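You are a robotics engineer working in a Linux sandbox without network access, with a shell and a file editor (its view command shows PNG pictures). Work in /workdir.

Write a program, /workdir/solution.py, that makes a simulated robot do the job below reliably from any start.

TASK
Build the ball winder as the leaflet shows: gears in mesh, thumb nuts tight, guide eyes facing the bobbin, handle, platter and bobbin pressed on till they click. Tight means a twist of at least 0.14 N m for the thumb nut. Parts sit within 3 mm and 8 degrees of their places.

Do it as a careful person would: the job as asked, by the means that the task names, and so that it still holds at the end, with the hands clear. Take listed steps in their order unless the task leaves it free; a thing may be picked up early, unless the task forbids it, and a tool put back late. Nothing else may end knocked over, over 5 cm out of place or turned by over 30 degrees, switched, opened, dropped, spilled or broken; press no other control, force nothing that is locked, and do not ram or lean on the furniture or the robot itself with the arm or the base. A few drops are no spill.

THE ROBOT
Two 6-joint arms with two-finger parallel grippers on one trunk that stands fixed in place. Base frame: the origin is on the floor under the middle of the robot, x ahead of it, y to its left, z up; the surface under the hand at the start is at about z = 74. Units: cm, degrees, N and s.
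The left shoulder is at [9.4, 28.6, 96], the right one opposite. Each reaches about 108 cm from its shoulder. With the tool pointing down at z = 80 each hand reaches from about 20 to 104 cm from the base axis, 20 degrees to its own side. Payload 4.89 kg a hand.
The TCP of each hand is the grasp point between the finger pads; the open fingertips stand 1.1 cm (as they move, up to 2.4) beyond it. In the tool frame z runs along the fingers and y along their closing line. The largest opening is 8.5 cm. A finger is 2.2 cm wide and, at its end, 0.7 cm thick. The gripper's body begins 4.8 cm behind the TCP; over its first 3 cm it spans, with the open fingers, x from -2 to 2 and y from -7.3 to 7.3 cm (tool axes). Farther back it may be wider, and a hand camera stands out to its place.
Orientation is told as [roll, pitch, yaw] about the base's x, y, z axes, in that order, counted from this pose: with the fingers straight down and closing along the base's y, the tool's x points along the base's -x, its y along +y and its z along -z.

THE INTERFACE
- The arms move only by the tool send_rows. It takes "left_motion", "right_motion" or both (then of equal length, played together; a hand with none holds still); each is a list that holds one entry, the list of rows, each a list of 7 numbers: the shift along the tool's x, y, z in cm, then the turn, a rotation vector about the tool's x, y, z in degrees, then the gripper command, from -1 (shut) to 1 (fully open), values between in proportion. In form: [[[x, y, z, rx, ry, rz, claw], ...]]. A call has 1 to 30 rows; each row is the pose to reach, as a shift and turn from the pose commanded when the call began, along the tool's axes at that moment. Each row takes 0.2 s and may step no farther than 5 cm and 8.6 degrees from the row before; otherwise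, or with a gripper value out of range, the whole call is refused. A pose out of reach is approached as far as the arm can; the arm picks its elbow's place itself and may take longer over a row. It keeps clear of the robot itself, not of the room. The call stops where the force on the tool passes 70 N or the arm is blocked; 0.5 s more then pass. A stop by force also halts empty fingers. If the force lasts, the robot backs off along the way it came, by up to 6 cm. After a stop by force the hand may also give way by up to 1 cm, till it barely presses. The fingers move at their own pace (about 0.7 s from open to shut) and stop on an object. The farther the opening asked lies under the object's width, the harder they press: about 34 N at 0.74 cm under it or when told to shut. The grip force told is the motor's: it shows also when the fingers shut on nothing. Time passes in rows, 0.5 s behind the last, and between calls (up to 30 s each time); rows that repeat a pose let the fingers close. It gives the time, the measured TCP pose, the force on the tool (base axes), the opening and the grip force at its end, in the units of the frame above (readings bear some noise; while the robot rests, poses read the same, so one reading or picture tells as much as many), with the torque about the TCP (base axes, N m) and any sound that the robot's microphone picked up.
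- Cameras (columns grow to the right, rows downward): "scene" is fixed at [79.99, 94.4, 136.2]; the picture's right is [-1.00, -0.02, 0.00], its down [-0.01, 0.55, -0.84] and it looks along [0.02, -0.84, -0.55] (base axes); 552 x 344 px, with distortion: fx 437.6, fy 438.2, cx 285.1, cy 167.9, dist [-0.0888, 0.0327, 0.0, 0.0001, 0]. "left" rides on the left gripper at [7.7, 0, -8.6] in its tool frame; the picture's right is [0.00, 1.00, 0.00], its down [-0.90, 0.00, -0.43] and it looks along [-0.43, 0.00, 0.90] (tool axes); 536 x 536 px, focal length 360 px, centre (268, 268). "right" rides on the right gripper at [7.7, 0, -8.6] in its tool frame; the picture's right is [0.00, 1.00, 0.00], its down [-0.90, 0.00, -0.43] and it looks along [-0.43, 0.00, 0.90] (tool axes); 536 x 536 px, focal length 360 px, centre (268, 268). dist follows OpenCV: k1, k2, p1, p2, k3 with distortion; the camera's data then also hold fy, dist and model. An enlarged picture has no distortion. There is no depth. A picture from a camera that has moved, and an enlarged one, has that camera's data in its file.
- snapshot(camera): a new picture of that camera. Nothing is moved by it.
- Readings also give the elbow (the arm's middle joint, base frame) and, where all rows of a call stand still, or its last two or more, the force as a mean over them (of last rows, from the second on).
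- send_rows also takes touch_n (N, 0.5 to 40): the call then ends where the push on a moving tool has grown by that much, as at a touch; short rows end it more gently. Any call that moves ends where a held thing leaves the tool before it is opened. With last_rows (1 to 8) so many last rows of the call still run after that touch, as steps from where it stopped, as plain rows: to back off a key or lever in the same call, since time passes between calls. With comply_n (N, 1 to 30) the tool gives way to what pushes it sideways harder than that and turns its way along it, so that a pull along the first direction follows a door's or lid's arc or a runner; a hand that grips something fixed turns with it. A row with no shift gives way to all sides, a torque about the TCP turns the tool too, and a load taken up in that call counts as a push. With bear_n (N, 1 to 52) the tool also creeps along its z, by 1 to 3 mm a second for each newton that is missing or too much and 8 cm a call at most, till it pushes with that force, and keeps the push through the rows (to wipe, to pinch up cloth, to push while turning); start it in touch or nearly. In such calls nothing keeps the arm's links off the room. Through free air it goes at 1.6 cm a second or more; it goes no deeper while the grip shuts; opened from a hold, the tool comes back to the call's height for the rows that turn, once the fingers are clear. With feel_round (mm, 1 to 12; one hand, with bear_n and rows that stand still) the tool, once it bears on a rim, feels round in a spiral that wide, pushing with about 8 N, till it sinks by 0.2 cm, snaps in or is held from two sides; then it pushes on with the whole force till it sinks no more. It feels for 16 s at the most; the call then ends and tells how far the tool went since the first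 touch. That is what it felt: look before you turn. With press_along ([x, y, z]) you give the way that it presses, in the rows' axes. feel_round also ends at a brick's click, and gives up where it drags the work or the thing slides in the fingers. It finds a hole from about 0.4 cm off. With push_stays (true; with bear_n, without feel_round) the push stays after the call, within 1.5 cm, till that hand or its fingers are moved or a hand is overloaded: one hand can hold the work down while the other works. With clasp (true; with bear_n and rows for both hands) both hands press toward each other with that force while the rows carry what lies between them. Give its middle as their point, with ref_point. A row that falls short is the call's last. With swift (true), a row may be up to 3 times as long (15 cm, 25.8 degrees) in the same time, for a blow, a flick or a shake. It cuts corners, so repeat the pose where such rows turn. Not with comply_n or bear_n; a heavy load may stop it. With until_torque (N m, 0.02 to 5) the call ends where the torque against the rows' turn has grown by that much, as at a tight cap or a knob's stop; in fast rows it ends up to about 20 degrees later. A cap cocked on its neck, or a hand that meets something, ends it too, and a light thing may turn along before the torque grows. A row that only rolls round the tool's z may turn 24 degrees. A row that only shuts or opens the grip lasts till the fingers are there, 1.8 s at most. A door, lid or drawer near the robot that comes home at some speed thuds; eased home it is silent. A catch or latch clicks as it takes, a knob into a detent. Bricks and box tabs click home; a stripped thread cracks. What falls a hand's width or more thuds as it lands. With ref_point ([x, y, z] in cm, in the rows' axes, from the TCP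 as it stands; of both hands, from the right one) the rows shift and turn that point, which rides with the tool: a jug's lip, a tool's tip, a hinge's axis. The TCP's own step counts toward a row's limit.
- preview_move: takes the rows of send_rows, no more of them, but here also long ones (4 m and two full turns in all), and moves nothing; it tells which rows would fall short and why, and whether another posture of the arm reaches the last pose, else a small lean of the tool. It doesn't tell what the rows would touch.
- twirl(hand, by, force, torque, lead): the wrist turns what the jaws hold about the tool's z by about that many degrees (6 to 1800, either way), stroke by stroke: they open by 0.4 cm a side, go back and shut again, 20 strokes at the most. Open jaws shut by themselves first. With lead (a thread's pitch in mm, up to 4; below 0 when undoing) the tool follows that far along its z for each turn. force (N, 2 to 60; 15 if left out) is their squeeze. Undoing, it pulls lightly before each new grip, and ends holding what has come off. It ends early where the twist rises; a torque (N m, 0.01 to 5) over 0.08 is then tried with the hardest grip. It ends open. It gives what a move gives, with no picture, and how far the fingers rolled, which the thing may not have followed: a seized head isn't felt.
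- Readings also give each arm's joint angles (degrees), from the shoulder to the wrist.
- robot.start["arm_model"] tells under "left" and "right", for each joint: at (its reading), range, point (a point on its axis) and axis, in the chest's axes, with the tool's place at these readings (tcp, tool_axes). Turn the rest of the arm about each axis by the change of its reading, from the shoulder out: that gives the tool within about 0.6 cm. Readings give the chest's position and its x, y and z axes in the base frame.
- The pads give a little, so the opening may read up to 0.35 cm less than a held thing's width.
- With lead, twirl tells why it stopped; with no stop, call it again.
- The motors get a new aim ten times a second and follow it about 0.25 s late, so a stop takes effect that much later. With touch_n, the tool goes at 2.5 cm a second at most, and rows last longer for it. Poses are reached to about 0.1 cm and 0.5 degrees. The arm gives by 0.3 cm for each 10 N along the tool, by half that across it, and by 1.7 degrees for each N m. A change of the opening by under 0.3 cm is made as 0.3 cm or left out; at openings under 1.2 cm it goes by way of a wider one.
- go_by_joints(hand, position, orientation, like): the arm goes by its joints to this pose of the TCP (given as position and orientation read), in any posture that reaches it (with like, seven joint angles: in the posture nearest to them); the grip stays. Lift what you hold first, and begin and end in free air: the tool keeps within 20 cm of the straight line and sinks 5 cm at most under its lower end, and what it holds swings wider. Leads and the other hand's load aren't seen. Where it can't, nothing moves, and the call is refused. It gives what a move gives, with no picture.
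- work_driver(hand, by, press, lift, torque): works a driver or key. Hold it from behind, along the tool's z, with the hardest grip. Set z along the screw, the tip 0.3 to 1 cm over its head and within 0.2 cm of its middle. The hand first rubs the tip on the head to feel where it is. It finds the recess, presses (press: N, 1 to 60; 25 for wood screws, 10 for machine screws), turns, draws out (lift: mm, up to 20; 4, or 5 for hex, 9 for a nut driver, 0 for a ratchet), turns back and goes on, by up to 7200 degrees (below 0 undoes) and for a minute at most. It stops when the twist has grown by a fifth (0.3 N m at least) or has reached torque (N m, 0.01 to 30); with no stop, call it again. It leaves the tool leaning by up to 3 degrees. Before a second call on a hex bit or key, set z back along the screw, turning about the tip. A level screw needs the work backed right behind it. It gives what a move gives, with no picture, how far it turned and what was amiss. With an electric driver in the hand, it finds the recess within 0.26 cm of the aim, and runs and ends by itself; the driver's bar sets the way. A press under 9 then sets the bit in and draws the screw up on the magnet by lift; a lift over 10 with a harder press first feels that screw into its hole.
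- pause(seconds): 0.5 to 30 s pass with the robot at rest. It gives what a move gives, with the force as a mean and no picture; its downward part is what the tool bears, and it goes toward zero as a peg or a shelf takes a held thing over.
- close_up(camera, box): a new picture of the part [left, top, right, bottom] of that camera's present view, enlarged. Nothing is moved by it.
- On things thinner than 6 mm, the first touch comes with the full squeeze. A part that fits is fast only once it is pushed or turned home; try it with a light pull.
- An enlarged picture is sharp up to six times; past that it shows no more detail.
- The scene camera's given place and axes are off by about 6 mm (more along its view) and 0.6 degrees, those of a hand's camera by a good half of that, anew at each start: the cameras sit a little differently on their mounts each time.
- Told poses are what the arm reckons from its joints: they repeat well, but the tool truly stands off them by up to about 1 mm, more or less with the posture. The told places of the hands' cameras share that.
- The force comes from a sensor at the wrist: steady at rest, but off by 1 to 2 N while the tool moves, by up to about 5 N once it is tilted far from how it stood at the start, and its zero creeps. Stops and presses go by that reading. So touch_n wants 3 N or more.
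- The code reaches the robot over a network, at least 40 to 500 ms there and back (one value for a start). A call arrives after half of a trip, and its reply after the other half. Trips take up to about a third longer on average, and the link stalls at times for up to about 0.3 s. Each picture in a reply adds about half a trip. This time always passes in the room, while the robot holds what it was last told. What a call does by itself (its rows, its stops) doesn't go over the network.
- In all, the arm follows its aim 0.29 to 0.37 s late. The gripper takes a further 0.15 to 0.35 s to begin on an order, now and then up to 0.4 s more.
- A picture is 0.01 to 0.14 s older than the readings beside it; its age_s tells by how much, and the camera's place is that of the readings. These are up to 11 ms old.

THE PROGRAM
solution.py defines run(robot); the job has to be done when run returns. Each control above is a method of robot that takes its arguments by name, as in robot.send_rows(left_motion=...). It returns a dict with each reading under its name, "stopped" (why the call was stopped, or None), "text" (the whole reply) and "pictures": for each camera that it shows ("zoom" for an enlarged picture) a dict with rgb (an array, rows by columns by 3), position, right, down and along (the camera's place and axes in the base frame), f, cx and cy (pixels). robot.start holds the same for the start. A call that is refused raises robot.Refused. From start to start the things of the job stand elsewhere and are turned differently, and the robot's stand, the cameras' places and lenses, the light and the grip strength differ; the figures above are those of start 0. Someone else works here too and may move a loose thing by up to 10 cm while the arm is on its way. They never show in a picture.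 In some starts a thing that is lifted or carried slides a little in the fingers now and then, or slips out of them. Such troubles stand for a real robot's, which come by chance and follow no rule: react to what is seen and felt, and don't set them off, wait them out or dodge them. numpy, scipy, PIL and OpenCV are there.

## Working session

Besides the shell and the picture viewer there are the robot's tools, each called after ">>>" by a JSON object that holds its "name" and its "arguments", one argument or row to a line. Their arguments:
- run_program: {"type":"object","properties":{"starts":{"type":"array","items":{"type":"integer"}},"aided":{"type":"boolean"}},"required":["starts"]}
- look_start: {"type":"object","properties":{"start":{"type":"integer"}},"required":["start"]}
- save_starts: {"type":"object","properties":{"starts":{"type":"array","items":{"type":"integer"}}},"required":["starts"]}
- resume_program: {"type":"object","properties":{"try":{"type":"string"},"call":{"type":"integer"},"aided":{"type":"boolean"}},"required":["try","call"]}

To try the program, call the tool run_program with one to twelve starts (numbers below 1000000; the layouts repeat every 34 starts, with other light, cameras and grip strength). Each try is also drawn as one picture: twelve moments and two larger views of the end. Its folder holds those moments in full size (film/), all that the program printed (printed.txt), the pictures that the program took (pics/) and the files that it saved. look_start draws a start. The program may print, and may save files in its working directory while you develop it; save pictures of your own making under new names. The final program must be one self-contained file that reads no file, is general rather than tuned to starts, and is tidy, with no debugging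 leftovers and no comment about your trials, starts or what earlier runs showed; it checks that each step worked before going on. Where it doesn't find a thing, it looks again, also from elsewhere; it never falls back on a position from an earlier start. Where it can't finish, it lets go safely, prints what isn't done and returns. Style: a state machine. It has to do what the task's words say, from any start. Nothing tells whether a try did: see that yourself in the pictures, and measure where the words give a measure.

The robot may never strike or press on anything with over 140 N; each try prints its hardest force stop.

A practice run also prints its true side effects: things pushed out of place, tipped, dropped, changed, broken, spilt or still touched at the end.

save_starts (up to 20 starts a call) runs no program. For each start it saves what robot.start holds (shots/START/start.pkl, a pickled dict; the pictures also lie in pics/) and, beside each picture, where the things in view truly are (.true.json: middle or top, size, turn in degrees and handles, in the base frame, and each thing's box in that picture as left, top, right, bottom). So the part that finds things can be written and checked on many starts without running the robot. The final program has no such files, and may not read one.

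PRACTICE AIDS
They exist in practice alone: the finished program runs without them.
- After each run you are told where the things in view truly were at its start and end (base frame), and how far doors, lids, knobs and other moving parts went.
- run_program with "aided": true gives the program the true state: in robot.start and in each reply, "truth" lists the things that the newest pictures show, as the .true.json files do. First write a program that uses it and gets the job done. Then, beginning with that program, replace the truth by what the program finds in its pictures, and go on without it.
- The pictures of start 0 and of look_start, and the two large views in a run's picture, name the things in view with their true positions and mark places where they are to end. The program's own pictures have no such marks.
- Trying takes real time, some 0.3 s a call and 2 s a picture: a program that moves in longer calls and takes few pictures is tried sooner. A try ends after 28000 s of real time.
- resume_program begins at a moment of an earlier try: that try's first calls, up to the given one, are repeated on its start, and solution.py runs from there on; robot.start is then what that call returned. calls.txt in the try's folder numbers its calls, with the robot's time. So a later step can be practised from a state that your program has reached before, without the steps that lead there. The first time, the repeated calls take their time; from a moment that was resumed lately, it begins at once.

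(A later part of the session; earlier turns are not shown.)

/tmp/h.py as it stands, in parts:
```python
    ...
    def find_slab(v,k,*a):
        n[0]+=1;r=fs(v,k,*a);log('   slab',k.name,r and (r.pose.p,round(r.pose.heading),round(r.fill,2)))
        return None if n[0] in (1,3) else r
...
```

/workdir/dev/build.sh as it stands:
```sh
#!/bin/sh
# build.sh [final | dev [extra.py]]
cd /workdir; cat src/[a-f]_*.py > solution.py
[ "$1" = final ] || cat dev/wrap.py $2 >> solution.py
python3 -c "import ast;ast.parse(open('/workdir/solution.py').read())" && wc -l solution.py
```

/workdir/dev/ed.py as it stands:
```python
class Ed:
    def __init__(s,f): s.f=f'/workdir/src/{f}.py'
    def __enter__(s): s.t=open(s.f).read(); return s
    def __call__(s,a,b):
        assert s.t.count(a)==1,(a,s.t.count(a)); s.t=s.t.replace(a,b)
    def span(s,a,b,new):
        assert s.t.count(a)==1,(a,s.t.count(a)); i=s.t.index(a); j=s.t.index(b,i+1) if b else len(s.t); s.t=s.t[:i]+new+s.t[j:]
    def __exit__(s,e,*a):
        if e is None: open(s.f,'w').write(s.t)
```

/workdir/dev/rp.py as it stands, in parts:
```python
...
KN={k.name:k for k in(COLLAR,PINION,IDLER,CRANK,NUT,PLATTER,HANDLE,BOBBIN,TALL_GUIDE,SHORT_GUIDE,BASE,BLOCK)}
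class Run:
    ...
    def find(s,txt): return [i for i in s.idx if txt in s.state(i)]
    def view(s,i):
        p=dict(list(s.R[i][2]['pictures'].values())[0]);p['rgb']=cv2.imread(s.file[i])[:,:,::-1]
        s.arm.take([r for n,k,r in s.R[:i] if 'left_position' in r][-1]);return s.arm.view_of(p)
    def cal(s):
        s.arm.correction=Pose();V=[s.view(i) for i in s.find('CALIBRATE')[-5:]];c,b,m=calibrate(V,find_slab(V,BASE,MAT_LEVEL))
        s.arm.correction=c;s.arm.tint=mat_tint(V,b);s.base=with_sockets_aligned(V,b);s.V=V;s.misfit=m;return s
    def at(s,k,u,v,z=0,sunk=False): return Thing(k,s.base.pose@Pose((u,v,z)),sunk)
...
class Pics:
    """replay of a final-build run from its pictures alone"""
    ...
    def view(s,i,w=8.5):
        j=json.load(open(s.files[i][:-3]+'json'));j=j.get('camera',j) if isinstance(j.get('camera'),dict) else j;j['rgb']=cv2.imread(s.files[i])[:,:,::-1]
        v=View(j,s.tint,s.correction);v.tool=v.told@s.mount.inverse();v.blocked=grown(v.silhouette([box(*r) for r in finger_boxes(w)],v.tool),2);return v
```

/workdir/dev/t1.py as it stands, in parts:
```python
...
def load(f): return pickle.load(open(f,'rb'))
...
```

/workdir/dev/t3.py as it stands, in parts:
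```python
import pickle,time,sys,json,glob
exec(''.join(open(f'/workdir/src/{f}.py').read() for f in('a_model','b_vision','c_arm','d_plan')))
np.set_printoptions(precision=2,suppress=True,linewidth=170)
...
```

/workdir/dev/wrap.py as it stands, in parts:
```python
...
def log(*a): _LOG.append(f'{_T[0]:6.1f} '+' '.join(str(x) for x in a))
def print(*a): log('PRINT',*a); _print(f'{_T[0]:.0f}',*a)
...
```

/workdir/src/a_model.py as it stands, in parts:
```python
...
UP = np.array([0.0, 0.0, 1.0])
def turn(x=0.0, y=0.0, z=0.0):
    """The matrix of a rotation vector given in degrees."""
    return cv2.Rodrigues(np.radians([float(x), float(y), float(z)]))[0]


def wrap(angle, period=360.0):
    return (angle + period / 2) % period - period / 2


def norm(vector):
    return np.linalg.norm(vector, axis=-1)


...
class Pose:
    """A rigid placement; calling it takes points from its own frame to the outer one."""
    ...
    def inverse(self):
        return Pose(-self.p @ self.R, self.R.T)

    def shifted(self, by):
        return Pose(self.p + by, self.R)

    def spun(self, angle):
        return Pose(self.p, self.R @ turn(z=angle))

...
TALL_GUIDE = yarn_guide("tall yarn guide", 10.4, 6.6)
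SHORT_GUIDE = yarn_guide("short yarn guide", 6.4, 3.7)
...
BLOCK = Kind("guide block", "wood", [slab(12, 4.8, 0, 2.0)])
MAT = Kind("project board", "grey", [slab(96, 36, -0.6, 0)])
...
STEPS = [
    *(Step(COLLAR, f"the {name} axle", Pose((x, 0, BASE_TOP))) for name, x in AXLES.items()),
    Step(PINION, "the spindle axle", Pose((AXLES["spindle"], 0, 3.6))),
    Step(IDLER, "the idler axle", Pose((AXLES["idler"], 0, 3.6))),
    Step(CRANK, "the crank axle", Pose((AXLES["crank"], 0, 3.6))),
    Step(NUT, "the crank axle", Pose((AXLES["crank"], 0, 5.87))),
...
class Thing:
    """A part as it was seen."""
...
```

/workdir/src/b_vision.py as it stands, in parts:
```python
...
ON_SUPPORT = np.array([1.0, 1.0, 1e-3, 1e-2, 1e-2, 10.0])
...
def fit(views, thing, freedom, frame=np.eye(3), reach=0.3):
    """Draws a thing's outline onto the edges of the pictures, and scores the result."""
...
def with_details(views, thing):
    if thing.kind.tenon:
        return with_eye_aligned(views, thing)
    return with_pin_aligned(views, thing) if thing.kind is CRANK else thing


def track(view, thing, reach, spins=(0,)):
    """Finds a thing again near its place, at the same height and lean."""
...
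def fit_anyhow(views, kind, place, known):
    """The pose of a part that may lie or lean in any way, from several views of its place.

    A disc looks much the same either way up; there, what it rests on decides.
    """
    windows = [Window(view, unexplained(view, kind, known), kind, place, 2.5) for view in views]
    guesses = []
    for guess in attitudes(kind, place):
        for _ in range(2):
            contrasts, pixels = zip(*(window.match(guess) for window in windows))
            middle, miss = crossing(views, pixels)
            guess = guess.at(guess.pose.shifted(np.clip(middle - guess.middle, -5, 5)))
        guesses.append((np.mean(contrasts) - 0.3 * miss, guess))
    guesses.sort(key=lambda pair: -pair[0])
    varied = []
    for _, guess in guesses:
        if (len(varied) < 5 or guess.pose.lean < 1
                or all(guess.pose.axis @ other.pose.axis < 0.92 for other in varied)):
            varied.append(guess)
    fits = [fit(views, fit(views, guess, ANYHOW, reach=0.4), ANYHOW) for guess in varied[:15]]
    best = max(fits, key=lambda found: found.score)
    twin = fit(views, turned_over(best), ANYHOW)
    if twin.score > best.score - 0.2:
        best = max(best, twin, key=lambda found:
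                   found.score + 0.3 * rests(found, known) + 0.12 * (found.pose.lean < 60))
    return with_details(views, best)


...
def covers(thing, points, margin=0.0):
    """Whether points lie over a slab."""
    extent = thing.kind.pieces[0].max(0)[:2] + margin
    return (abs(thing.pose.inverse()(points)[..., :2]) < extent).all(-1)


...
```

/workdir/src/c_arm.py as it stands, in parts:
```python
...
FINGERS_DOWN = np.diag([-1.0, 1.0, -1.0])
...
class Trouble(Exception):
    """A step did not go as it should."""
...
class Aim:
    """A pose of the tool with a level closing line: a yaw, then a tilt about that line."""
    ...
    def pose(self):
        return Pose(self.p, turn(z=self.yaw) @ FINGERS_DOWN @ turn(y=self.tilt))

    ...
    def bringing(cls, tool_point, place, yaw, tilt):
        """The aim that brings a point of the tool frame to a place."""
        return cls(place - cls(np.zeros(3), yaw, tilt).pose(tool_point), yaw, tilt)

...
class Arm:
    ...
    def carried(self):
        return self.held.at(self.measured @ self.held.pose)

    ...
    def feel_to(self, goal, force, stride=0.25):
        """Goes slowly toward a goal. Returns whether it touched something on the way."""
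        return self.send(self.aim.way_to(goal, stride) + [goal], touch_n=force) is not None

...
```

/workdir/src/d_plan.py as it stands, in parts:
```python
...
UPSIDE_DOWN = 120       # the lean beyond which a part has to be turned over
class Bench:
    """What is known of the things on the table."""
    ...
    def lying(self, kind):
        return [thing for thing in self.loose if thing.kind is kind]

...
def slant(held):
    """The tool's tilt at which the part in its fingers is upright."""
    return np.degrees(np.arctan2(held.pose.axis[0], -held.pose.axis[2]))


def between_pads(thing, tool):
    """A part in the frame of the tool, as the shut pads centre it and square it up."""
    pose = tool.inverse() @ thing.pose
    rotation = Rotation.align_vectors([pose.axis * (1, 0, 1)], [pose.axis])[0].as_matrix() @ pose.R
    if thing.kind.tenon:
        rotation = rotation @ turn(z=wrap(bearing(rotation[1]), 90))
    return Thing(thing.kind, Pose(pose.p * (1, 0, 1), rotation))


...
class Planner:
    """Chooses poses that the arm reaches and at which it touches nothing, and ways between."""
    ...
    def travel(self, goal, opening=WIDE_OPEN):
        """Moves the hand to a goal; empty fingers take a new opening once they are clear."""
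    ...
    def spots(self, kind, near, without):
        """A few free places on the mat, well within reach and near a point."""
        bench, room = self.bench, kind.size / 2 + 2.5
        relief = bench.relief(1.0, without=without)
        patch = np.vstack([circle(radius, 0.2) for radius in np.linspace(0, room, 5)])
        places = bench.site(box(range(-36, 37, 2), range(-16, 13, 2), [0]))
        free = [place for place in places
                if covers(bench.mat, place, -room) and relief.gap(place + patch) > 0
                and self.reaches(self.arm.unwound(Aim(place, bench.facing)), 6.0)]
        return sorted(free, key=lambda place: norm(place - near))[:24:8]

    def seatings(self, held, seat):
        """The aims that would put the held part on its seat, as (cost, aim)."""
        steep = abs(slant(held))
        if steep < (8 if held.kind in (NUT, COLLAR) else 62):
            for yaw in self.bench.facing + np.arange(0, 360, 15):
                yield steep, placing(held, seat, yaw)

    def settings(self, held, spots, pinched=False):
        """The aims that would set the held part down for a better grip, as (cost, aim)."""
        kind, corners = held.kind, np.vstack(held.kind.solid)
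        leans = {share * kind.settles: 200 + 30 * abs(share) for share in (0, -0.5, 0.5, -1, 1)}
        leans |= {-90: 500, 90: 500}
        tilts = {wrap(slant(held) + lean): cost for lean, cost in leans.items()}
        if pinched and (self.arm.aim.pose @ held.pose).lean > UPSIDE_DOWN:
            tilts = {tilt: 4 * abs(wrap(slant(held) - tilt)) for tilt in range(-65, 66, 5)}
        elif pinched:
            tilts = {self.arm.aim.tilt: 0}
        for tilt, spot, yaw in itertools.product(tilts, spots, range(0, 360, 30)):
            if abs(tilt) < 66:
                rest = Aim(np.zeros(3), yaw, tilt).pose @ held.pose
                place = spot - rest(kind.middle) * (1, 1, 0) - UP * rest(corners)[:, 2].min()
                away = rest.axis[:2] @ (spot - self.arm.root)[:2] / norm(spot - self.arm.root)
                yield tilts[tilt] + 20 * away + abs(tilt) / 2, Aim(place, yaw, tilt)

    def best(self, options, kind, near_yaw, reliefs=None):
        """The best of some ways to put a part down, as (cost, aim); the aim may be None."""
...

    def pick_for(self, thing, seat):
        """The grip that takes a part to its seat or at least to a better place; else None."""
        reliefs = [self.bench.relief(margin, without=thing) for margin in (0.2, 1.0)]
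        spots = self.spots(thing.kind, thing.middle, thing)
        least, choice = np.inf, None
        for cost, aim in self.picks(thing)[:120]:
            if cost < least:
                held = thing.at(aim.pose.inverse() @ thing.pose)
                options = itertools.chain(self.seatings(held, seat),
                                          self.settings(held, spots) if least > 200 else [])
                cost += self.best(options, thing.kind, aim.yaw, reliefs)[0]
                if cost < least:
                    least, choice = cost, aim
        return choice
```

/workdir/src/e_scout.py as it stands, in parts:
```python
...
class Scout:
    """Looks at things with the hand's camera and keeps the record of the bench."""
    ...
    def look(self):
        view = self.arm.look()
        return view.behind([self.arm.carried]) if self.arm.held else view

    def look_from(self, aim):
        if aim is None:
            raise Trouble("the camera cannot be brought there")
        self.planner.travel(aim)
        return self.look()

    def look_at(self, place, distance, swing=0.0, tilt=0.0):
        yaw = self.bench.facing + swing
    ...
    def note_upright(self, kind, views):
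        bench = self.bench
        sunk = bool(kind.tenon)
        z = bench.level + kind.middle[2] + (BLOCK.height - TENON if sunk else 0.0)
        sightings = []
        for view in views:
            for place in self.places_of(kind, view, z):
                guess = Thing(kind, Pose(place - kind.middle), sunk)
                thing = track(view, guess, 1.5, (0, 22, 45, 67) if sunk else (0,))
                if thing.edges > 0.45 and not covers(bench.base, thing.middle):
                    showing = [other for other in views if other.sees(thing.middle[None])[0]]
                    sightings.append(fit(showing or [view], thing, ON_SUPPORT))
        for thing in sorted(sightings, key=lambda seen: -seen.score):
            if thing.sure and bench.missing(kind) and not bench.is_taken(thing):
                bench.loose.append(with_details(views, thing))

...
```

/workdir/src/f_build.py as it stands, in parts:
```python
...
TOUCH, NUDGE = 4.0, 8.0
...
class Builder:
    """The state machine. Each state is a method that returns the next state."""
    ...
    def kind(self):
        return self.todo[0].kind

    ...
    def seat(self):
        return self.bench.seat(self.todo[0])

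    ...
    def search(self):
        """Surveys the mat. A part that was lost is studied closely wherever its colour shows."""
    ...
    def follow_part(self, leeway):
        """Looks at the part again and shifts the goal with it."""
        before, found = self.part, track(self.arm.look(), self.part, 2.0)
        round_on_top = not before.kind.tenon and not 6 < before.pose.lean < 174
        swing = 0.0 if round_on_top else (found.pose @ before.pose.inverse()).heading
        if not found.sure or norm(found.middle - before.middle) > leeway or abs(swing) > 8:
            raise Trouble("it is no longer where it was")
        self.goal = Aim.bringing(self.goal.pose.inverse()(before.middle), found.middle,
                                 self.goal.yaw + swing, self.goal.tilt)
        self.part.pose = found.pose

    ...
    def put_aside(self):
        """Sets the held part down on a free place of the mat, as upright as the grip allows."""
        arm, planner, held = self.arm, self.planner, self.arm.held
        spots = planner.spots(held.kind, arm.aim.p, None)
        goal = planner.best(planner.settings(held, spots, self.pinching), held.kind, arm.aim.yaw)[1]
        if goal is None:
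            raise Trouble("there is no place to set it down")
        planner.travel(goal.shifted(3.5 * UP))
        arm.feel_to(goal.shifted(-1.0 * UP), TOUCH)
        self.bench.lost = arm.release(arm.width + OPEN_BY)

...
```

```bash
cd /workdir && cat > /tmp/v.py <<'EOF'
exec(open('/workdir/dev/rp.py').read())
r=Pics('023_start323');B=Bench(r.base);R=Run('020_start301')
th=lambda t:f'{t.kind.name} {t.pose.p} h{t.pose.heading:.1f} l{t.pose.lean:.1f} sunk {t.sunk} e{t.edges:.2f} f{t.fill:.2f} sure {t.sure}'
P=Planner(R.arm,B);S=Scout(P)
z0=r.view(r.idx[5]).told;sv=[i for i in r.idx if 'left' in r.files[i] and abs(json.load(open(r.files[i][:-3]+'json'))['position'][2]-z0.p[2])<.5];print(sv)
V=[r.view(i) for i in sv[4:8]]
B.mat=find_slab(V,MAT,B.level,lambda m:norm(m-B.site.p)<18);B.block=find_slab(V,BLOCK,B.level,lambda m:covers(B.mat,m,4)&~covers(B.base,m,2.2))
S.note_upright(TALL_GUIDE,V);print([th(t) for t in B.loose]);t=track(r.view(327,3.5),B.loose[0],2.0);print('  follow',th(t))
B.loose=[];S.note_upright(SHORT_GUIDE,V)
for st in STEPS[:-2]: B.built[st]=B.base.pose.inverse()@B.seat(st)
t=fit_anyhow([r.view(i) for i in (342,344,346)],TALL_GUIDE,np.array([63.16,-17.81,76.11]),B.things);rot=turn(z=t.pose.heading)@turn(x=180);t.pose=Pose(t.middle-rot@t.kind.middle,rot);B.loose.append(t)
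a=P.pick_for(t,B.seat(STEPS[-2]));print(a)
if a:
  for d in (0,-.5,.5,-1,1):
    h=between_pads(t,Aim(a.p,a.yaw,a.tilt+d).pose);print(d,slant(h),P.best(P.settings(h,P.spots(t.kind,a.p,t)),t.kind,a.yaw))
EOF
python3 /tmp/v.py; for k in tall short; do grep -h "seen $k" runs/0[12]*/log.txt | sed 's/.* h\([-0-9.]*\) .*/\1/' | python3 -c "
import sys;a=sorted(round(abs((float(x)+90)%180-90),1) for x in sys.stdin);print(len(a),a[len(a)//2],a[-25:])"; done
```

```text
[17, 146, 339]
258 1.4 [3.8, 4.0, 4.1, 4.2, 4.3, 4.4, 4.5, 4.8, 4.9, 5.0, 5.1, 5.1, 5.3, 5.5, 5.6, 5.7, 14.7, 15.9, 16.4, 16.4, 16.5, 16.8, 17.0, 17.1, 17.5]
275 0.9 [2.4, 2.4, 2.4, 2.5, 2.5, 2.5, 2.6, 2.6, 2.6, 2.6, 2.6, 2.8, 2.8, 2.9, 2.9, 2.9, 2.9, 3.1, 3.1, 3.2, 3.2, 3.7, 3.8, 3.9, 5.5]Traceback (most recent call last):
  File "/tmp/v.py", line 7, in <module>
    B.mat=find_slab(V,MAT,B.level,lambda m:norm(m-B.site.p)<18);B.block=find_slab(V,BLOCK,B.level,lambda m:covers(B.mat,m,4)&~covers(B.base,m,2.2))
                                                                        ~~~~~~~~~^^^^^^^^^^^^^^^^^^^^^^^^^^^^^^^^^^^^^^^^^^^^^^^^^^^^^^^^^^^^^^^^^^
  File "<string>", line 682, in find_slab
  File "/tmp/v.py", line 7, in <lambda>
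    B.mat=find_slab(V,MAT,B.level,lambda m:norm(m-B.site.p)<18);B.block=find_slab(V,BLOCK,B.level,lambda m:covers(B.mat,m,4)&~covers(B.base,m,2.2))
                                                                                                           ~~~~~~^^^^^^^^^^^
  File "<string>", line 699, in covers
AttributeError: 'NoneType' object has no attribute 'kind'
```

```bash
cd /workdir && sed -i 's/^V=\[r.view(i) for i in sv\[4:8\]\]/k=r.idx.index(146);print([(i,r.view(i).told.p) for i in r.idx[k-3:k+4]]);V=[r.view(i) for i in r.idx[k-3:k+4] if r.view(i).told.p[2]>108]/' /tmp/v.py && python3 /tmp/v.py; grep -E "seen tall" runs/0[12]*/log.txt | python3 -c "
import sys,re
for l in sys.stdin:
    h=float(re.search(r' h(\S+)',l)[1])
    if abs((h+90)%180-90)>8: print(l.strip()[:130])"
```

```text
[17, 146, 339]
[(139, array([ 46.88,  -1.77, 114.61])), (142, array([ 63.95,  15.17, 114.62])), (144, array([ 80.94,  32.06, 114.61])), (146, array([ 88.86,  58.21, 107.92])), (149, array([89.32, 47.95, 96.33])), (151, array([86.69, 37.77, 98.96])), (153, array([83.82, 27.55, 96.39]))]
['tall yarn guide [ 63.29 -13.14  75.01] h59.4 l0.0 sunk True e0.83 f0.72 sure True']
  follow tall yarn guide [ 63.33 -13.19  75.01] h44.7 l0.0 sunk True e0.88 f0.65 sure True
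Aim(p=array([ 62.12, -14.38,  79.36]), yaw=np.float64(-136.6313997479515), tilt=60)
0 -120.00000000000001 (np.float64(501.75041055623547), Aim(p=array([57.18,  0.62, 77.15]), yaw=np.float64(-180.0), tilt=np.float64(-30.0)))
-0.5 -120.49999999999999 (np.float64(502.00041055623547), Aim(p=array([57.18,  0.62, 77.15]), yaw=np.float64(-180.0), tilt=np.float64(-30.5)))
0.5 -119.5 (np.float64(501.50041055623547), Aim(p=array([57.18,  0.62, 77.15]), yaw=np.float64(-180.00000000000003), tilt=np.float64(-29.5)))
-1 -121.0 (np.float64(502.25041055623547), Aim(p=array([57.18,  0.62, 77.15]), yaw=np.float64(-179.99999999999997), tilt=np.float64(-31.0)))
1 -119.0 (np.float64(501.25041055623547), Aim(p=array([57.18,  0.62, 77.15]), yaw=np.float64(-179.99999999999997), tilt=np.float64(-29.0)))
runs/013_start207/log.txt: 275.7    seen tall yarn guide [32.41  2.91  0.4 ] h-163.2 l0.0 e0.74 f0.72
runs/014_start207/log.txt:  34.8    seen tall yarn guide [32.44  2.93  0.4 ] h-163.6 l0.0 e0.75 f0.73
runs/014_start207/log.txt: 301.4    seen tall yarn guide [32.43  2.93  0.4 ] h-163.5 l0.0 e0.77 f0.71
runs/016_start123/log.txt:  33.1    seen tall yarn guide [32.36  2.85  0.4 ] h-165.3 l0.0 e0.77 f0.73
runs/017_start126/log.txt:  35.9    seen tall yarn guide [32.48  2.95  0.4 ] h-162.5 l0.0 e0.74 f0.71
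runs/017_start126/log.txt: 205.0    seen tall yarn guide [32.48  2.99  0.4 ] h-162.9 l0.0 e0.74 f0.70
runs/021_start207/log.txt:  68.4    seen tall yarn guide [32.4   2.89  0.4 ] h-164.1 l0.0 e0.78 f0.71
runs/021_start207/log.txt: 222.6    seen tall yarn guide [32.4   2.92  0.4 ] h-163.6 l0.0 e0.78 f0.71
runs/021_start207/log.txt: 378.5    seen tall yarn guide [32.41  2.88  0.4 ] h-163.0 l0.0 e0.76 f0.72
```

```bash
cd /workdir && cat > /tmp/e.py <<'EOF'
exec(open('/workdir/dev/ed.py').read())
with Ed('b_vision') as e:
    e('''    A disc looks much the same either way up; there, what it rests on decides.
''','''    A part may look much the same either way up. A long one cannot stand on its head;
    for a disc, what it rests on decides.
''')
    e('''    if twin.score > best.score - 0.2:
''','''    if kind.height > 2 * kind.radius:
        best = max(best, twin, key=lambda found: found.score - (found.pose.lean > 155))
    elif twin.score > best.score - 0.2:
''')
with Ed('e_scout') as e:
    e('''        sunk = bool(kind.tenon)
''','''        sunk, spins = (True, (0, 22, 45, 67)) if kind.tenon else (False, (0,))
''')
    e("track(view, guess, 1.5, (0, 22, 45, 67) if sunk else (0,))","track(view, guess, 1.5, spins)")
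    e('''                    sightings.append(fit(showing or [view], thing, ON_SUPPORT))
''','''                    guesses = (thing.at(thing.pose.spun(spin)) for spin in spins)
                    sightings += [fit(showing or [view], guess, ON_SUPPORT) for guess in guesses]
''')
with Ed('d_plan') as e:
    e.span('''    def settings(self, held, spots, pinched=False):''','''        for tilt, spot, yaw in itertools.product''','''    def settings(self, held, spots, tilts):
        """The aims that would set the held part down for a better grip, as (cost, aim)."""
        kind, corners = held.kind, np.vstack(held.kind.solid)
''')
    e('''def between_pads(thing, tool):''','''def steady_tilts(held):
    """The tool's tilts from which the held part comes to stand or to lie, with their costs."""
    leans = {share * held.kind.settles: 200 + 30 * abs(share) for share in (0, -0.5, 0.5, -1, 1)}
    leans |= {-90: 500, 90: 500}
    return {wrap(slant(held) + lean): cost for lean, cost in leans.items()}


def any_tilts(held):
    """All tilts of the tool; the nearer upright the held part, the less they cost."""
    return {tilt: 4 * abs(wrap(slant(held) - tilt)) for tilt in range(-65, 66, 5)}


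def between_pads(thing, tool):''')
    e('''                options = itertools.chain(self.seatings(held, seat),
                                          self.settings(held, spots) if least > 200 else [])
''','''                asides = self.settings(held, spots, steady_tilts(held)) if least > 200 else []
                options = itertools.chain(self.seatings(held, seat), asides)
''')
    e('''        """A few free places on the mat, well within reach and near a point."""''','''        """Some free places on the mat, well within reach, the nearest to a point first."""''')
    e("key=lambda place: norm(place - near))[:24:8]","key=lambda place: norm(place - near))[::8]")
    e("spots = self.spots(thing.kind, thing.middle, thing)","spots = self.spots(thing.kind, thing.middle, thing)[:3]")
    e('''    def pick_for(self, thing, seat):''','''    def aside(self, pinched):
        """The aim at which the held part is set down, as upright as the grip allows."""
        aim, held = self.arm.aim, self.arm.held
        spots, tilts = self.spots(held.kind, aim.p, None), steady_tilts(held)
        if pinched:
            tilts = any_tilts(held) if self.arm.carried.pose.lean > UPSIDE_DOWN else {aim.tilt: 0}
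        choices = [(spots[:3], tilts), (spots, tilts), (spots[:6], any_tilts(held))]
        for (places, tilts), drop in itertools.product(choices, (0.0, 0.4)):
            options = self.settings(held, [place + drop * UP for place in places], tilts)
            if goal := self.best(options, held.kind, aim.yaw)[1]:
                return goal
        raise Trouble("there is no place to set it down")

    def pick_for(self, thing, seat):''')
with Ed('f_build') as e:
    e.span('''        """Sets the held part down on a free place''','''        arm.feel_to(goal.shifted(-1.0 * UP), TOUCH)''','''        """Sets the held part down on a free place of the mat."""
        arm, goal = self.arm, self.planner.aside(self.pinching)
        self.planner.travel(goal.shifted(3.5 * UP))
''')
    e.span('''        before, found = self.part, track(self.arm.look(), self.part, 2.0)''','''        self.goal = Aim.bringing(self.goal.pose.inverse()(before.middle)''','''        view = self.arm.look()
        before, found = self.part, track(view, self.part, 2.0)
        round_on_top = not before.kind.tenon and not 6 < before.pose.lean < 174
        swing = 0.0 if round_on_top else (found.pose @ before.pose.inverse()).heading
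        if not found.sure or norm(found.middle - before.middle) > leeway:
            raise Trouble("it is no longer where it was")
        if abs(swing) > 8:
            self.bench.loose += [with_details([view], found)] if before.sunk else []
            raise Trouble("it is not turned as it seemed")
''')
EOF
python3 /tmp/e.py && dev/build.sh dev && awk 'length>100{print FILENAME": "FNR}' src/*.py
cat > /tmp/v.py <<'EOF'
exec(open('/workdir/dev/rp.py').read())
R=Run('020_start301')
th=lambda t:f'{t.kind.name} {t.pose.p} h{t.pose.heading:.1f} l{t.pose.lean:.1f} e{t.edges:.2f} f{t.fill:.2f}'
def sv(base,V):
    B=Bench(base);P=Planner(R.arm,B);S=Scout(P)
    B.mat=find_slab(V,MAT,B.level,lambda m:norm(m-B.site.p)<18);B.block=find_slab(V,BLOCK,B.level,lambda m:covers(B.mat,m,4)&~covers(B.base,m,2.2))
    t0=time.time();S.note_upright(TALL_GUIDE,V);S.note_upright(SHORT_GUIDE,V);print([th(t) for t in B.loose],round(time.time()-t0,1));return B,P
for d in('014_start207','016_start123','017_start126'):
    q=Run(d).cal();sv(q.base,[q.view(i) for i in q.find('SEARCH')[:4]])
r=Pics('023_start323');B,P=sv(r.base,[r.view(i) for i in(139,142,144,146)]);B.loose.pop(0)
for st in STEPS[:-2]: B.built[st]=B.base.pose.inverse()@B.seat(st)
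t=fit_anyhow([r.view(i) for i in (342,344,346)],TALL_GUIDE,np.array([63.16,-17.81,76.11]),B.things);print(th(t))
rng=np.random.default_rng(0);R.arm.aim=Aim(np.array([62.1,-14.4,79.4]),-136.6,60);bad=0;ts=[]
for k in KN.values():
  if k.width:
    for s in rng.uniform(-180,180,4):
        rot=FINGERS_DOWN@turn(y=s);R.arm.held=Thing(k,Pose(np.array([rng.uniform(-.5,.5),0,rng.uniform(1.2,2.2)])-rot@(UP*np.mean(k.neck)),rot));t0=time.time()
        try: P.aside(False)
        except Trouble: bad+=1;print('none',k.name,round(s),R.arm.held.middle)
        ts.append(time.time()-t0)
print(bad,np.sort(ts)[-6:])
EOF
python3 /tmp/v.py
```

```text
1943 solution.py
['tall yarn guide [ 61.84 -14.74  75.09] h-133.7 l0.0 e0.84 f0.71', 'short yarn guide [66.78 -9.76 75.09] h45.1 l0.0 e0.81 f0.63'] 1.2
['tall yarn guide [ 63.13 -13.85  75.04] h-129.4 l0.0 e0.85 f0.72', 'short yarn guide [68.06 -8.93 75.04] h-138.0 l0.0 e0.81 f0.63'] 1.3
['tall yarn guide [ 63.32 -13.11  75.05] h62.4 l0.0 e0.74 f0.71', 'short yarn guide [68.3  -8.27 75.05] h-139.6 l0.0 e0.80 f0.59'] 1.8
['tall yarn guide [ 63.27 -13.2   75.01] h47.3 l0.0 e0.85 f0.71', 'short yarn guide [68.27 -8.31 75.01] h-137.6 l0.0 e0.93 f0.63'] 1.5
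tall yarn guide [ 63.37 -13.24  74.88] h43.9 l0.3 e0.86 f0.71
0 [0.27 0.27 0.27 0.28 0.61 0.84]
```

```bash
cd /workdir && sed -i 's/sunk, spins = (True, (0, 22, 45, 67)) if kind.tenon else (False, (0,))/sunk, spins = bool(kind.tenon), range(0, 90 if kind.tenon else 1, 15)/' src/e_scout.py && python3 /tmp/v.py | head -5
cat > dev/h_alarm.py <<'EOF'
def _hook():
    """every part is once taken for lost at the approach; guides are also noted 17 degrees off"""
    global print
    def print(*a):
        log('PRINT',*a)
        if 'alarm' not in str(a): _print(*a)
    fp=Builder.follow_part;done=set()
    def follow(s,l):
        fp(s,l)
        if s.todo[0] not in done: done.add(s.todo[0]); s.setbacks=0; raise Trouble('alarm')
    Builder.follow_part=follow
    ap=Builder.approach;spun=set()
    def approach(s):
        if s.kind.tenon and s.kind not in spun and s.bench.lying(s.kind):
            spun.add(s.kind);t=s.bench.lying(s.kind)[0];t.pose=t.pose.spun(17 if len(_REC)%2 else -17)
        return ap(s)
    Builder.approach=approach
EOF
dev/build.sh dev dev/h_alarm.py
```

```text
['tall yarn guide [ 61.84 -14.73  75.09] h-133.1 l0.0 e0.84 f0.71', 'short yarn guide [66.78 -9.76 75.09] h44.5 l0.0 e0.81 f0.63'] 1.8
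['tall yarn guide [ 63.09 -13.85  75.04] h48.8 l0.0 e0.86 f0.72', 'short yarn guide [68.05 -8.92 75.04] h-139.0 l0.0 e0.82 f0.63'] 1.8
['tall yarn guide [ 63.32 -13.21  75.05] h46.3 l0.0 e0.85 f0.70', 'short yarn guide [68.3  -8.27 75.05] h-140.4 l0.0 e0.80 f0.59'] 2.6
['tall yarn guide [ 63.32 -13.22  75.01] h-131.4 l0.0 e0.86 f0.71', 'short yarn guide [90.04 54.36 75.01] h-135.4 l0.0 e0.95 f0.62'] 2.1
tall yarn guide [ 63.37 -13.24  74.88] h43.9 l0.3 e0.86 f0.71
1960 solution.py
```

>>> {"name": "run_program", "arguments": {
  "starts": [323,126,207,123,114,311]
}}

```text
start 323: the program ran to its end; ended at 1297 s after 584 calls; force stops 0; side effects: none; picture: runs/024_start323/film.png
truly, at the start (base frame, cm): winder base middle [84.2, 11.9, 78.0], turned -135.0 degrees; thrust collar middle [83.5, 31.0, 75.0], turned -135.0 degrees; thrust collar middle [79.3, 26.8, 75.0], turned -135.0 degrees; thrust collar middle [75.0, 22.5, 75.0], turned -135.0 degrees; crank gear middle [105.4, 27.5, 75.8], turned -135.0 degrees; idler gear middle [94.1, 36.0, 75.7], turned -135.0 degrees; spindle pinion middle [101.9, 42.3, 77.2], turned -135.0 degrees; short yarn guide middle [68.3, -8.2, 79.1], turned -135.0 degrees; tall yarn guide middle [63.4, -13.2, 81.1], turned -135.0 degrees; thumb nut middle [70.1, 17.6, 75.3], turned -135.0 degrees; thumb nut middle [65.5, 13.0, 75.3], turned -135.0 degrees; crank handle middle [113.2, 36.7, 77.3], turned -135.0 degrees; bobbin platter middle [59.1, 3.1, 76.0], turned -135.0 degrees; winder bobbin middle [51.7, -5.0, 78.7], turned -135.0 degrees; guide block middle [65.8, -10.7, 75.6], turned -135.0 degrees
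truly, at the end (base frame, cm): winder base middle [84.2, 11.9, 78.0], turned -135.0 degrees; crank gear middle [89.7, 17.4, 79.4], turned -137.0 degrees; idler gear middle [84.3, 12.1, 79.3], turned -125.0 degrees; spindle pinion middle [81.2, 8.9, 80.8], turned -137.0 degrees; short yarn guide middle [73.2, 5.7, 79.9], turned -135.0 degrees; tall yarn guide middle [77.9, 0.9, 81.9], turned -135.0 degrees; thumb nut middle [89.7, 17.5, 81.2], turned -133.0 degrees; thumb nut middle [84.4, 12.1, 81.2], turned -133.0 degrees; crank handle middle [92.1, 19.7, 81.9], turned -131.0 degrees; bobbin platter middle [81.2, 8.9, 83.9], turned -139.0 degrees; winder bobbin middle [81.2, 8.9, 87.0], turned -133.0 degrees
APPROACH (tall yarn guide): it is not turned as it seemed
APPROACH (short yarn guide): it is not turned as it seemed
The ball winder is built.
cpu 139

start 126: the program ran to its end; ended at 1343 s after 578 calls; force stops 0; side effects: none; picture: runs/024_start126/film.png
truly, at the start (base frame, cm): winder base middle [84.2, 11.9, 78.0], turned -135.0 degrees; thrust collar middle [83.5, 31.0, 75.0], turned -135.0 degrees; thrust collar middle [79.3, 26.8, 75.0], turned -135.0 degrees; thrust collar middle [75.0, 22.5, 75.0], turned -135.0 degrees; crank gear middle [105.4, 27.5, 75.8], turned -135.0 degrees; idler gear middle [94.1, 36.0, 75.7], turned -135.0 degrees; spindle pinion middle [101.9, 42.3, 77.2], turned -135.0 degrees; short yarn guide middle [68.3, -8.2, 79.1], turned -135.0 degrees; tall yarn guide middle [63.4, -13.2, 81.1], turned -135.0 degrees; thumb nut middle [70.1, 17.6, 75.3], turned -135.0 degrees; thumb nut middle [65.5, 13.0, 75.3], turned -135.0 degrees; crank handle middle [113.2, 36.7, 77.3], turned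 -135.0 degrees; bobbin platter middle [59.1, 3.1, 76.0], turned -135.0 degrees; winder bobbin middle [51.7, -5.0, 78.7], turned -135.0 degrees; guide block middle [65.8, -10.7, 75.6], turned -135.0 degrees
truly, at the end (base frame, cm): winder base middle [84.2, 11.9, 78.0], turned -135.0 degrees; crank gear middle [89.7, 17.4, 79.4], turned -136.0 degrees; idler gear middle [84.4, 12.1, 79.3], turned -125.0 degrees; spindle pinion middle [81.2, 8.9, 80.8], turned -135.0 degrees; short yarn guide middle [73.2, 5.7, 79.9], turned -135.0 degrees; tall yarn guide middle [78.0, 0.9, 81.9], turned -135.0 degrees; thumb nut middle [89.7, 17.5, 81.2], turned -134.0 degrees; thumb nut middle [84.4, 12.1, 81.2], turned -129.0 degrees; crank handle middle [92.1, 19.7, 81.9], turned -132.0 degrees; bobbin platter middle [81.2, 8.9, 83.9], turned -140.0 degrees; winder bobbin middle [81.2, 8.9, 87.0], turned -133.0 degrees
APPROACH (short yarn guide): it is not turned as it seemed
The ball winder is built.
cpu 137

start 207: the program ran to its end; ended at 1508 s after 673 calls; force stops 0; side effects: none; picture: runs/024_start207/film.png
truly, at the start (base frame, cm): winder base middle [82.6, 10.4, 78.0], turned -135.0 degrees; thrust collar middle [82.0, 29.5, 75.0], turned -135.0 degrees; thrust collar middle [77.8, 25.2, 75.0], turned -135.0 degrees; thrust collar middle [73.5, 21.0, 75.0], turned -135.0 degrees; crank gear middle [103.9, 25.8, 75.8], turned -135.0 degrees; idler gear middle [92.6, 34.4, 75.7], turned -135.0 degrees; spindle pinion middle [100.4, 40.7, 77.2], turned -135.0 degrees; short yarn guide middle [66.7, -9.7, 79.1], turned -135.0 degrees; tall yarn guide middle [61.7, -14.7, 81.1], turned -135.0 degrees; thumb nut middle [68.5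, 16.1, 75.3], turned -135.0 degrees; thumb nut middle [63.9, 11.5, 75.3], turned -135.0 degrees; crank handle middle [111.7, 35.0, 77.3], turned -135.0 degrees; bobbin platter middle [57.5, 1.6, 76.0], turned -135.0 degrees; winder bobbin middle [50.1, -6.5, 78.7], turned -135.0 degrees; guide block middle [64.2, -12.2, 75.6], turned -135.0 degrees; grey project board middle [80.5, 12.5, 74.3], turned -135.0 degrees
truly, at the end (base frame, cm): winder base middle [82.6, 10.4, 78.0], turned -135.0 degrees; crank gear middle [88.1, 15.8, 79.4], turned -136.0 degrees; idler gear middle [82.8, 10.5, 79.3], turned -125.0 degrees; spindle pinion middle [79.5, 7.3, 80.8], turned -137.0 degrees; short yarn guide middle [71.6, 4.1, 79.9], turned -135.0 degrees; tall yarn guide middle [76.4, -0.7, 81.9], turned -135.0 degrees; thumb nut middle [88.1, 15.9, 81.2], turned -134.0 degrees; thumb nut middle [82.8, 10.5, 81.2], turned -130.0 degrees; crank handle middle [90.5, 18.1, 81.9], turned -131.0 degrees; bobbin platter middle [79.5, 7.3, 83.9], turned -142.0 degrees; winder bobbin middle [79.5, 7.3, 87.0], turned -134.0 degrees
GRASP (thrust collar): it is no longer where it was
APPROACH (tall yarn guide): it is not turned as it seemed
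APPROACH (short yarn guide): it is not turned as it seemed
SET_DOWN (short yarn guide): it was set down for a better grip
SET_DOWN (short yarn guide): it was set down for a better grip
SET_DOWN (short yarn guide): it was set down for a better grip
The ball winder is built.
cpu 161

start 123: the program ran to its end; ended at 1340 s after 610 calls; force stops 0; side effects: none; picture: runs/024_start123/film.png
truly, at the start (base frame, cm): winder base middle [83.9, 11.1, 78.0], turned -135.0 degrees; thrust collar middle [83.2, 30.2, 75.0], turned -135.0 degrees; thrust collar middle [79.0, 26.0, 75.0], turned -135.0 degrees; thrust collar middle [74.8, 21.7, 75.0], turned -135.0 degrees; crank gear middle [105.2, 26.7, 75.8], turned -135.0 degrees; idler gear middle [93.8, 35.2, 75.7], turned -135.0 degrees; spindle pinion middle [101.6, 41.5, 77.2], turned -135.0 degrees; short yarn guide middle [68.0, -9.0, 79.1], turned -135.0 degrees; tall yarn guide middle [63.1, -14.0, 81.1], turned -135.0 degrees; thumb nut middle [69.8, 16.8, 75.3], turned -135.0 degrees; thumb nut middle [65.2, 12.2, 75.3], turned -135.0 degrees; crank handle middle [112.9, 35.9, 77.3], turned -135.0 degrees; bobbin platter middle [58.8, 2.3, 76.0], turned -135.0 degrees; winder bobbin middle [51.4, -5.9, 78.7], turned -135.0 degrees; guide block middle [65.6, -11.5, 75.6], turned -135.0 degrees; grey project board middle [81.8, 13.2, 74.3], turned -135.0 degrees
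truly, at the end (base frame, cm): winder base middle [83.9, 11.2, 78.0], turned -135.0 degrees; crank gear middle [89.4, 16.7, 79.4], turned -135.0 degrees; idler gear middle [84.1, 11.3, 79.3], turned -125.0 degrees; spindle pinion middle [80.9, 8.1, 80.8], turned 104.0 degrees; short yarn guide middle [72.9, 4.9, 79.9], turned -135.0 degrees; tall yarn guide middle [77.8, 0.1, 81.9], turned -135.0 degrees; thumb nut middle [89.4, 16.7, 81.2], turned -123.0 degrees; thumb nut middle [84.1, 11.3, 81.2], turned -127.0 degrees; crank handle middle [91.7, 19.0, 81.9], turned -131.0 degrees; bobbin platter middle [80.9, 8.1, 83.9], turned -141.0 degrees; winder bobbin middle [80.9, 8.1, 87.0], turned -131.0 degrees
APPROACH (thrust collar): it is no longer where it was
APPROACH (tall yarn guide): it is not turned as it seemed
APPROACH (short yarn guide): it is not turned as it seemed
The ball winder is built.
cpu 154

start 114: the program ran to its end; ended at 1326 s after 600 calls; force stops 0; side effects: none; picture: runs/024_start114/film.png
truly, at the start (base frame, cm): winder base middle [84.2, 11.9, 78.0], turned -135.0 degrees; thrust collar middle [83.5, 31.0, 75.0], turned -135.0 degrees; thrust collar middle [79.3, 26.8, 75.0], turned -135.0 degrees; thrust collar middle [75.0, 22.5, 75.0], turned -135.0 degrees; crank gear middle [105.4, 27.5, 75.8], turned -135.0 degrees; idler gear middle [94.1, 36.0, 75.7], turned -135.0 degrees; spindle pinion middle [101.9, 42.3, 77.2], turned -135.0 degrees; short yarn guide middle [68.3, -8.2, 79.1], turned -135.0 degrees; tall yarn guide middle [63.4, -13.2, 81.1], turned -135.0 degrees; thumb nut middle [70.1, 17.6, 75.3], turned -135.0 degrees; thumb nut middle [65.5, 13.0, 75.3], turned -135.0 degrees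; crank handle middle [113.2, 36.7, 77.3], turned -135.0 degrees; bobbin platter middle [59.1, 3.1, 76.0], turned -135.0 degrees; winder bobbin middle [51.7, -5.0, 78.7], turned -135.0 degrees; guide block middle [65.8, -10.7, 75.6], turned -135.0 degrees
truly, at the end (base frame, cm): winder base middle [84.2, 11.9, 78.0], turned -135.0 degrees; crank gear middle [89.7, 17.4, 79.4], turned -136.0 degrees; idler gear middle [84.4, 12.1, 79.3], turned -125.0 degrees; spindle pinion middle [81.2, 8.9, 80.8], turned -134.0 degrees; short yarn guide middle [73.2, 5.7, 79.9], turned -135.0 degrees; tall yarn guide middle [78.0, 0.9, 81.9], turned -135.0 degrees; thumb nut middle [89.7, 17.5, 81.2], turned -133.0 degrees; thumb nut middle [84.4, 12.1, 81.2], turned -133.0 degrees; crank handle middle [92.1, 19.8, 81.9], turned -131.0 degrees; bobbin platter middle [81.2, 8.9, 83.9], turned -139.0 degrees; winder bobbin middle [81.2, 8.9, 87.0], turned -133.0 degrees
GRASP (bobbin platter): it is no longer where it was
APPROACH (tall yarn guide): it is not turned as it seemed
APPROACH (short yarn guide): it is not turned as it seemed
The ball winder is built.
cpu 140

start 311: the program ran to its end; ended at 1660 s after 820 calls; force stops 0; side effects: none; picture: runs/024_start311/film.png
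truly, at the start (base frame, cm): winder base middle [80.9, 7.9, 78.0], turned -135.0 degrees; thrust collar middle [80.2, 27.0, 75.0], turned -135.0 degrees; thrust collar middle [76.0, 22.8, 75.0], turned -135.0 degrees; thrust collar middle [71.7, 18.5, 75.0], turned -135.0 degrees; crank gear middle [102.1, 23.3, 75.8], turned -135.0 degrees; idler gear middle [90.9, 31.9, 75.7], turned -135.0 degrees; spindle pinion middle [98.7, 38.2, 77.2], turned -135.0 degrees; short yarn guide middle [64.8, -12.2, 79.1], turned -135.0 degrees; tall yarn guide middle [59.9, -17.1, 81.1], turned -135.0 degrees; thumb nut middle [66.7, 13.6, 75.3], turned -135.0 degrees; thumb nut middle [62.1, 9.0, 75.3], turned -135.0 degrees; crank handle middle [110.0, 32.5, 77.3], turned -135.0 degrees; bobbin platter middle [55.7, -0.8, 76.0], turned -135.0 degrees; winder bobbin middle [48.2, -8.9, 78.7], turned -135.0 degrees; guide block middle [62.4, -14.6, 75.6], turned -135.0 degrees; grey project board middle [78.7, 10.0, 74.3], turned -135.0 degrees
truly, at the end (base frame, cm): winder base middle [80.8, 7.9, 78.0], turned -135.0 degrees; thrust collar middle [77.8, 4.9, 77.8], turned -130.0 degrees; crank gear middle [86.4, 13.4, 79.4], turned -138.0 degrees; idler gear middle [81.0, 8.1, 79.3], turned -124.0 degrees; spindle pinion middle [77.8, 4.9, 80.8], turned -134.0 degrees; short yarn guide middle [56.8, -4.7, 78.7], turned -150.0 degrees; tall yarn guide middle [74.6, -3.1, 81.9], turned -135.0 degrees; thumb nut middle [86.4, 13.4, 81.2], turned -127.0 degrees; thumb nut middle [81.0, 8.1, 81.2], turned -126.0 degrees; crank handle middle [88.8, 15.6, 81.9], turned -132.0 degrees; bobbin platter middle [77.8, 4.9, 83.9], turned -140.0 degrees; winder bobbin middle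 [77.8, 4.9, 87.0], turned -135.0 degrees
APPROACH (tall yarn guide): it is not turned as it seemed
APPROACH (short yarn guide): it is not turned as it seemed
SET_DOWN (short yarn guide): it was set down for a better grip
SET_DOWN (short yarn guide): it was set down for a better grip
SET_DOWN (short yarn guide): it was set down for a better grip
SET_DOWN (short yarn guide): it was set down for a better grip
SET_DOWN (short yarn guide): it was set down for a better grip
SET_DOWN (short yarn guide): it was set down for a better grip
SET_DOWN (short yarn guide): it was set down for a better grip
SET_DOWN (short yarn guide): it was set down for a better grip
SET_DOWN (short yarn guide): it was set down for a better grip
SET_DOWN (short yarn guide): it was set down for a better grip
SET_DOWN (short yarn guide): it was set down for a better grip
SET_DOWN (short yarn guide): it was set down for a better grip
Not done: the short yarn guide on its socket.
cpu 180
```

```bash
cd /workdir; n=$(grep -n "APPROACH short" runs/024_start311/log.txt | head -1 | cut -d: -f1); tail -n +$n runs/024_start311/log.txt | grep -vE "gears|tint|RECOVER" | head -48 | cut -c1-190; grep -h -A8 "CARRY short" runs/024*/log.txt | grep held | cut -c1-150
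```

```text
1175.8 #531 APPROACH short yarn guide
1180.6    follow short yarn guide [25.52  3.01  0.4 ] h0.9 l0.0 e0.92 f0.67 goal [ 64.76 -12.2   81.17] y26.2 t0.0
1180.6 PRINT APPROACH (short yarn guide): it is not turned as it seemed
1185.1    base winder base [ 0.01 -0.02 -0.  ] h0.1 l0.0 e0.98 f0.94 shift 0.06
1185.1 #537 APPROACH short yarn guide
1190.4    follow short yarn guide [25.53  3.07  0.4 ] h0.9 l0.0 e0.93 f0.73 goal [ 64.78 -12.23  81.17] y45.5 t0.0
1190.4 PRINT APPROACH (short yarn guide): alarm
1195.5    base winder base [-0.   -0.02 -0.  ] h0.1 l0.0 e0.97 f0.94 shift 0.05
1195.5 #543 APPROACH short yarn guide
1195.5 #543 SEARCH short yarn guide
1205.9    seen project board [ 0.15 -3.13  0.  ] h179.4 l0.0 e0.00 f0.72
1205.9    seen guide block [28.75  2.38  0.  ] h179.4 l0.0 e0.00 f0.86
1216.2    anyhow short yarn guide [25.47  3.07  0.34] h180.0 l0.4 e0.76 f0.65
1216.2 #557 APPROACH short yarn guide
1219.7    follow short yarn guide [25.54  3.04  0.34] h179.9 l0.0 e0.84 f0.67 goal [ 64.74 -12.22  81.12] y44.5 t0.0
1224.4    felt False off goal [ 0.02 -0.   -0.01] [ 64.74 -12.22  81.12] y44.5 t0.0
1224.4 #561 GRASP short yarn guide
1224.4    follow short yarn guide [25.44  3.01  0.34] h-179.2 l0.0 e0.93 f0.71 goal [ 64.8  -12.13  81.12] y45.3 t0.0
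1226.2 #563 CARRY short yarn guide
1226.2 #563 SET_DOWN short yarn guide
1234.4      #567 send_rows {'touch_n': 4.0} [56.56, -4.73, 80.72] F [-0.6, 0.5, 0.6] w 1.6 ['stopped in row 17 TOUCH']
1234.4    felt True off goal [0. 0. 0.] [56.56 -4.73 80.72] y29.8 t-0.0
1246.9    anyhow short yarn guide [26.   -8.08 -0.08] h165.4 l0.4 e0.79 f0.70
1246.9 PRINT SET_DOWN (short yarn guide): it was set down for a better grip
1252.4    base winder base [ 0.03 -0.01  0.  ] h0.1 l0.0 e0.99 f0.93 shift 0.07
1252.4 #578 APPROACH short yarn guide
1257.2    follow short yarn guide [25.93 -8.04 -0.08] h164.4 l0.0 e0.95 f0.75 goal [56.69 -4.6  80.69] y29.0 t0.0
1261.8    felt False off goal [ 0.05  0.   -0.03] [56.69 -4.6  80.69] y29.0 t0.0
1261.8 #583 GRASP short yarn guide
1261.8    follow short yarn guide [25.97 -8.07 -0.08] h165.3 l0.0 e1.00 f0.82 goal [56.65 -4.61 80.69] y29.8 t0.0
1263.6 #585 CARRY short yarn guide
1263.6 #585 SET_DOWN short yarn guide
1271.3      #589 send_rows {'touch_n': 4.0} [56.83, -4.69, 80.68] F [-0.9, -0.6, 0.1] w 1.6 ['stopped in row 17 TOUCH']
1271.3    felt True off goal [0. 0. 0.] [56.83 -4.69 80.68] y30.1 t0.0
1283.6    anyhow short yarn guide [26.03 -7.95 -0.07] h166.1 l0.5 e0.80 f0.70
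1283.6 PRINT SET_DOWN (short yarn guide): it was set down for a better grip
1289.1    base winder base [-0.01 -0.01 -0.  ] h0.2 l0.0 e0.96 f0.95 shift 0.06
1289.1 #600 APPROACH short yarn guide
1293.9    follow short yarn guide [25.97 -7.93 -0.07] h165.9 l0.0 e0.99 f0.74 goal [56.74 -4.71 80.7 ] y30.5 t0.0
1298.6    felt False off goal [0.02 0.01 0.01] [56.74 -4.71 80.7 ] y30.5 t0.0
1298.6 #605 GRASP short yarn guide
1298.6    follow short yarn guide [25.96 -7.91 -0.07] h166.1 l0.0 e0.99 f0.82 goal [56.76 -4.71 80.7 ] y30.7 t0.0
1300.4 #607 CARRY short yarn guide
1300.4 #607 SET_DOWN short yarn guide
1308.0      #611 send_rows {'touch_n': 4.0} [56.67, -4.67, 80.7] F [-0.1, -0.7, 0.3] w 1.6 ['stopped in row 17 TOUCH']
1308.0    felt True off goal [0. 0. 0.] [56.67 -4.67 80.7 ] y30.1 t0.0
1320.2    anyhow short yarn guide [26.11 -8.06  0.06] h166.0 l0.2 e0.81 f0.69
1320.2 PRINT SET_DOWN (short yarn guide): it was set down for a better grip
1308.2    held [ 0.38 -0.    6.26] slant -5.0 spin 90.0 -> [ 0.26 -0.    6.21] slant -3.0 spin 90.0 e1.00/1.00
1320.5    held [ 0.31 -0.    6.22] slant -5.0 spin 90.0 -> [0.22 0.   6.37] slant -4.3 spin 90.0 e1.00/1.00
1323.5    held [ 0.38 -0.    6.24] slant -4.9 spin 90.0 -> [0.27 0.   6.13] slant -2.8 spin 90.0 e1.00/1.00
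1487.9    held [-0.02  0.    6.13] slant -0.1 spin -180.0 -> [-0.01  0.    5.98] slant 0.5 spin 180.0 e0.98/0.98
1276.8    held [0.36 0.   6.23] slant -4.9 spin 90.0 -> [0.29 0.   6.22] slant -3.9 spin 90.0 e1.00/1.00
```

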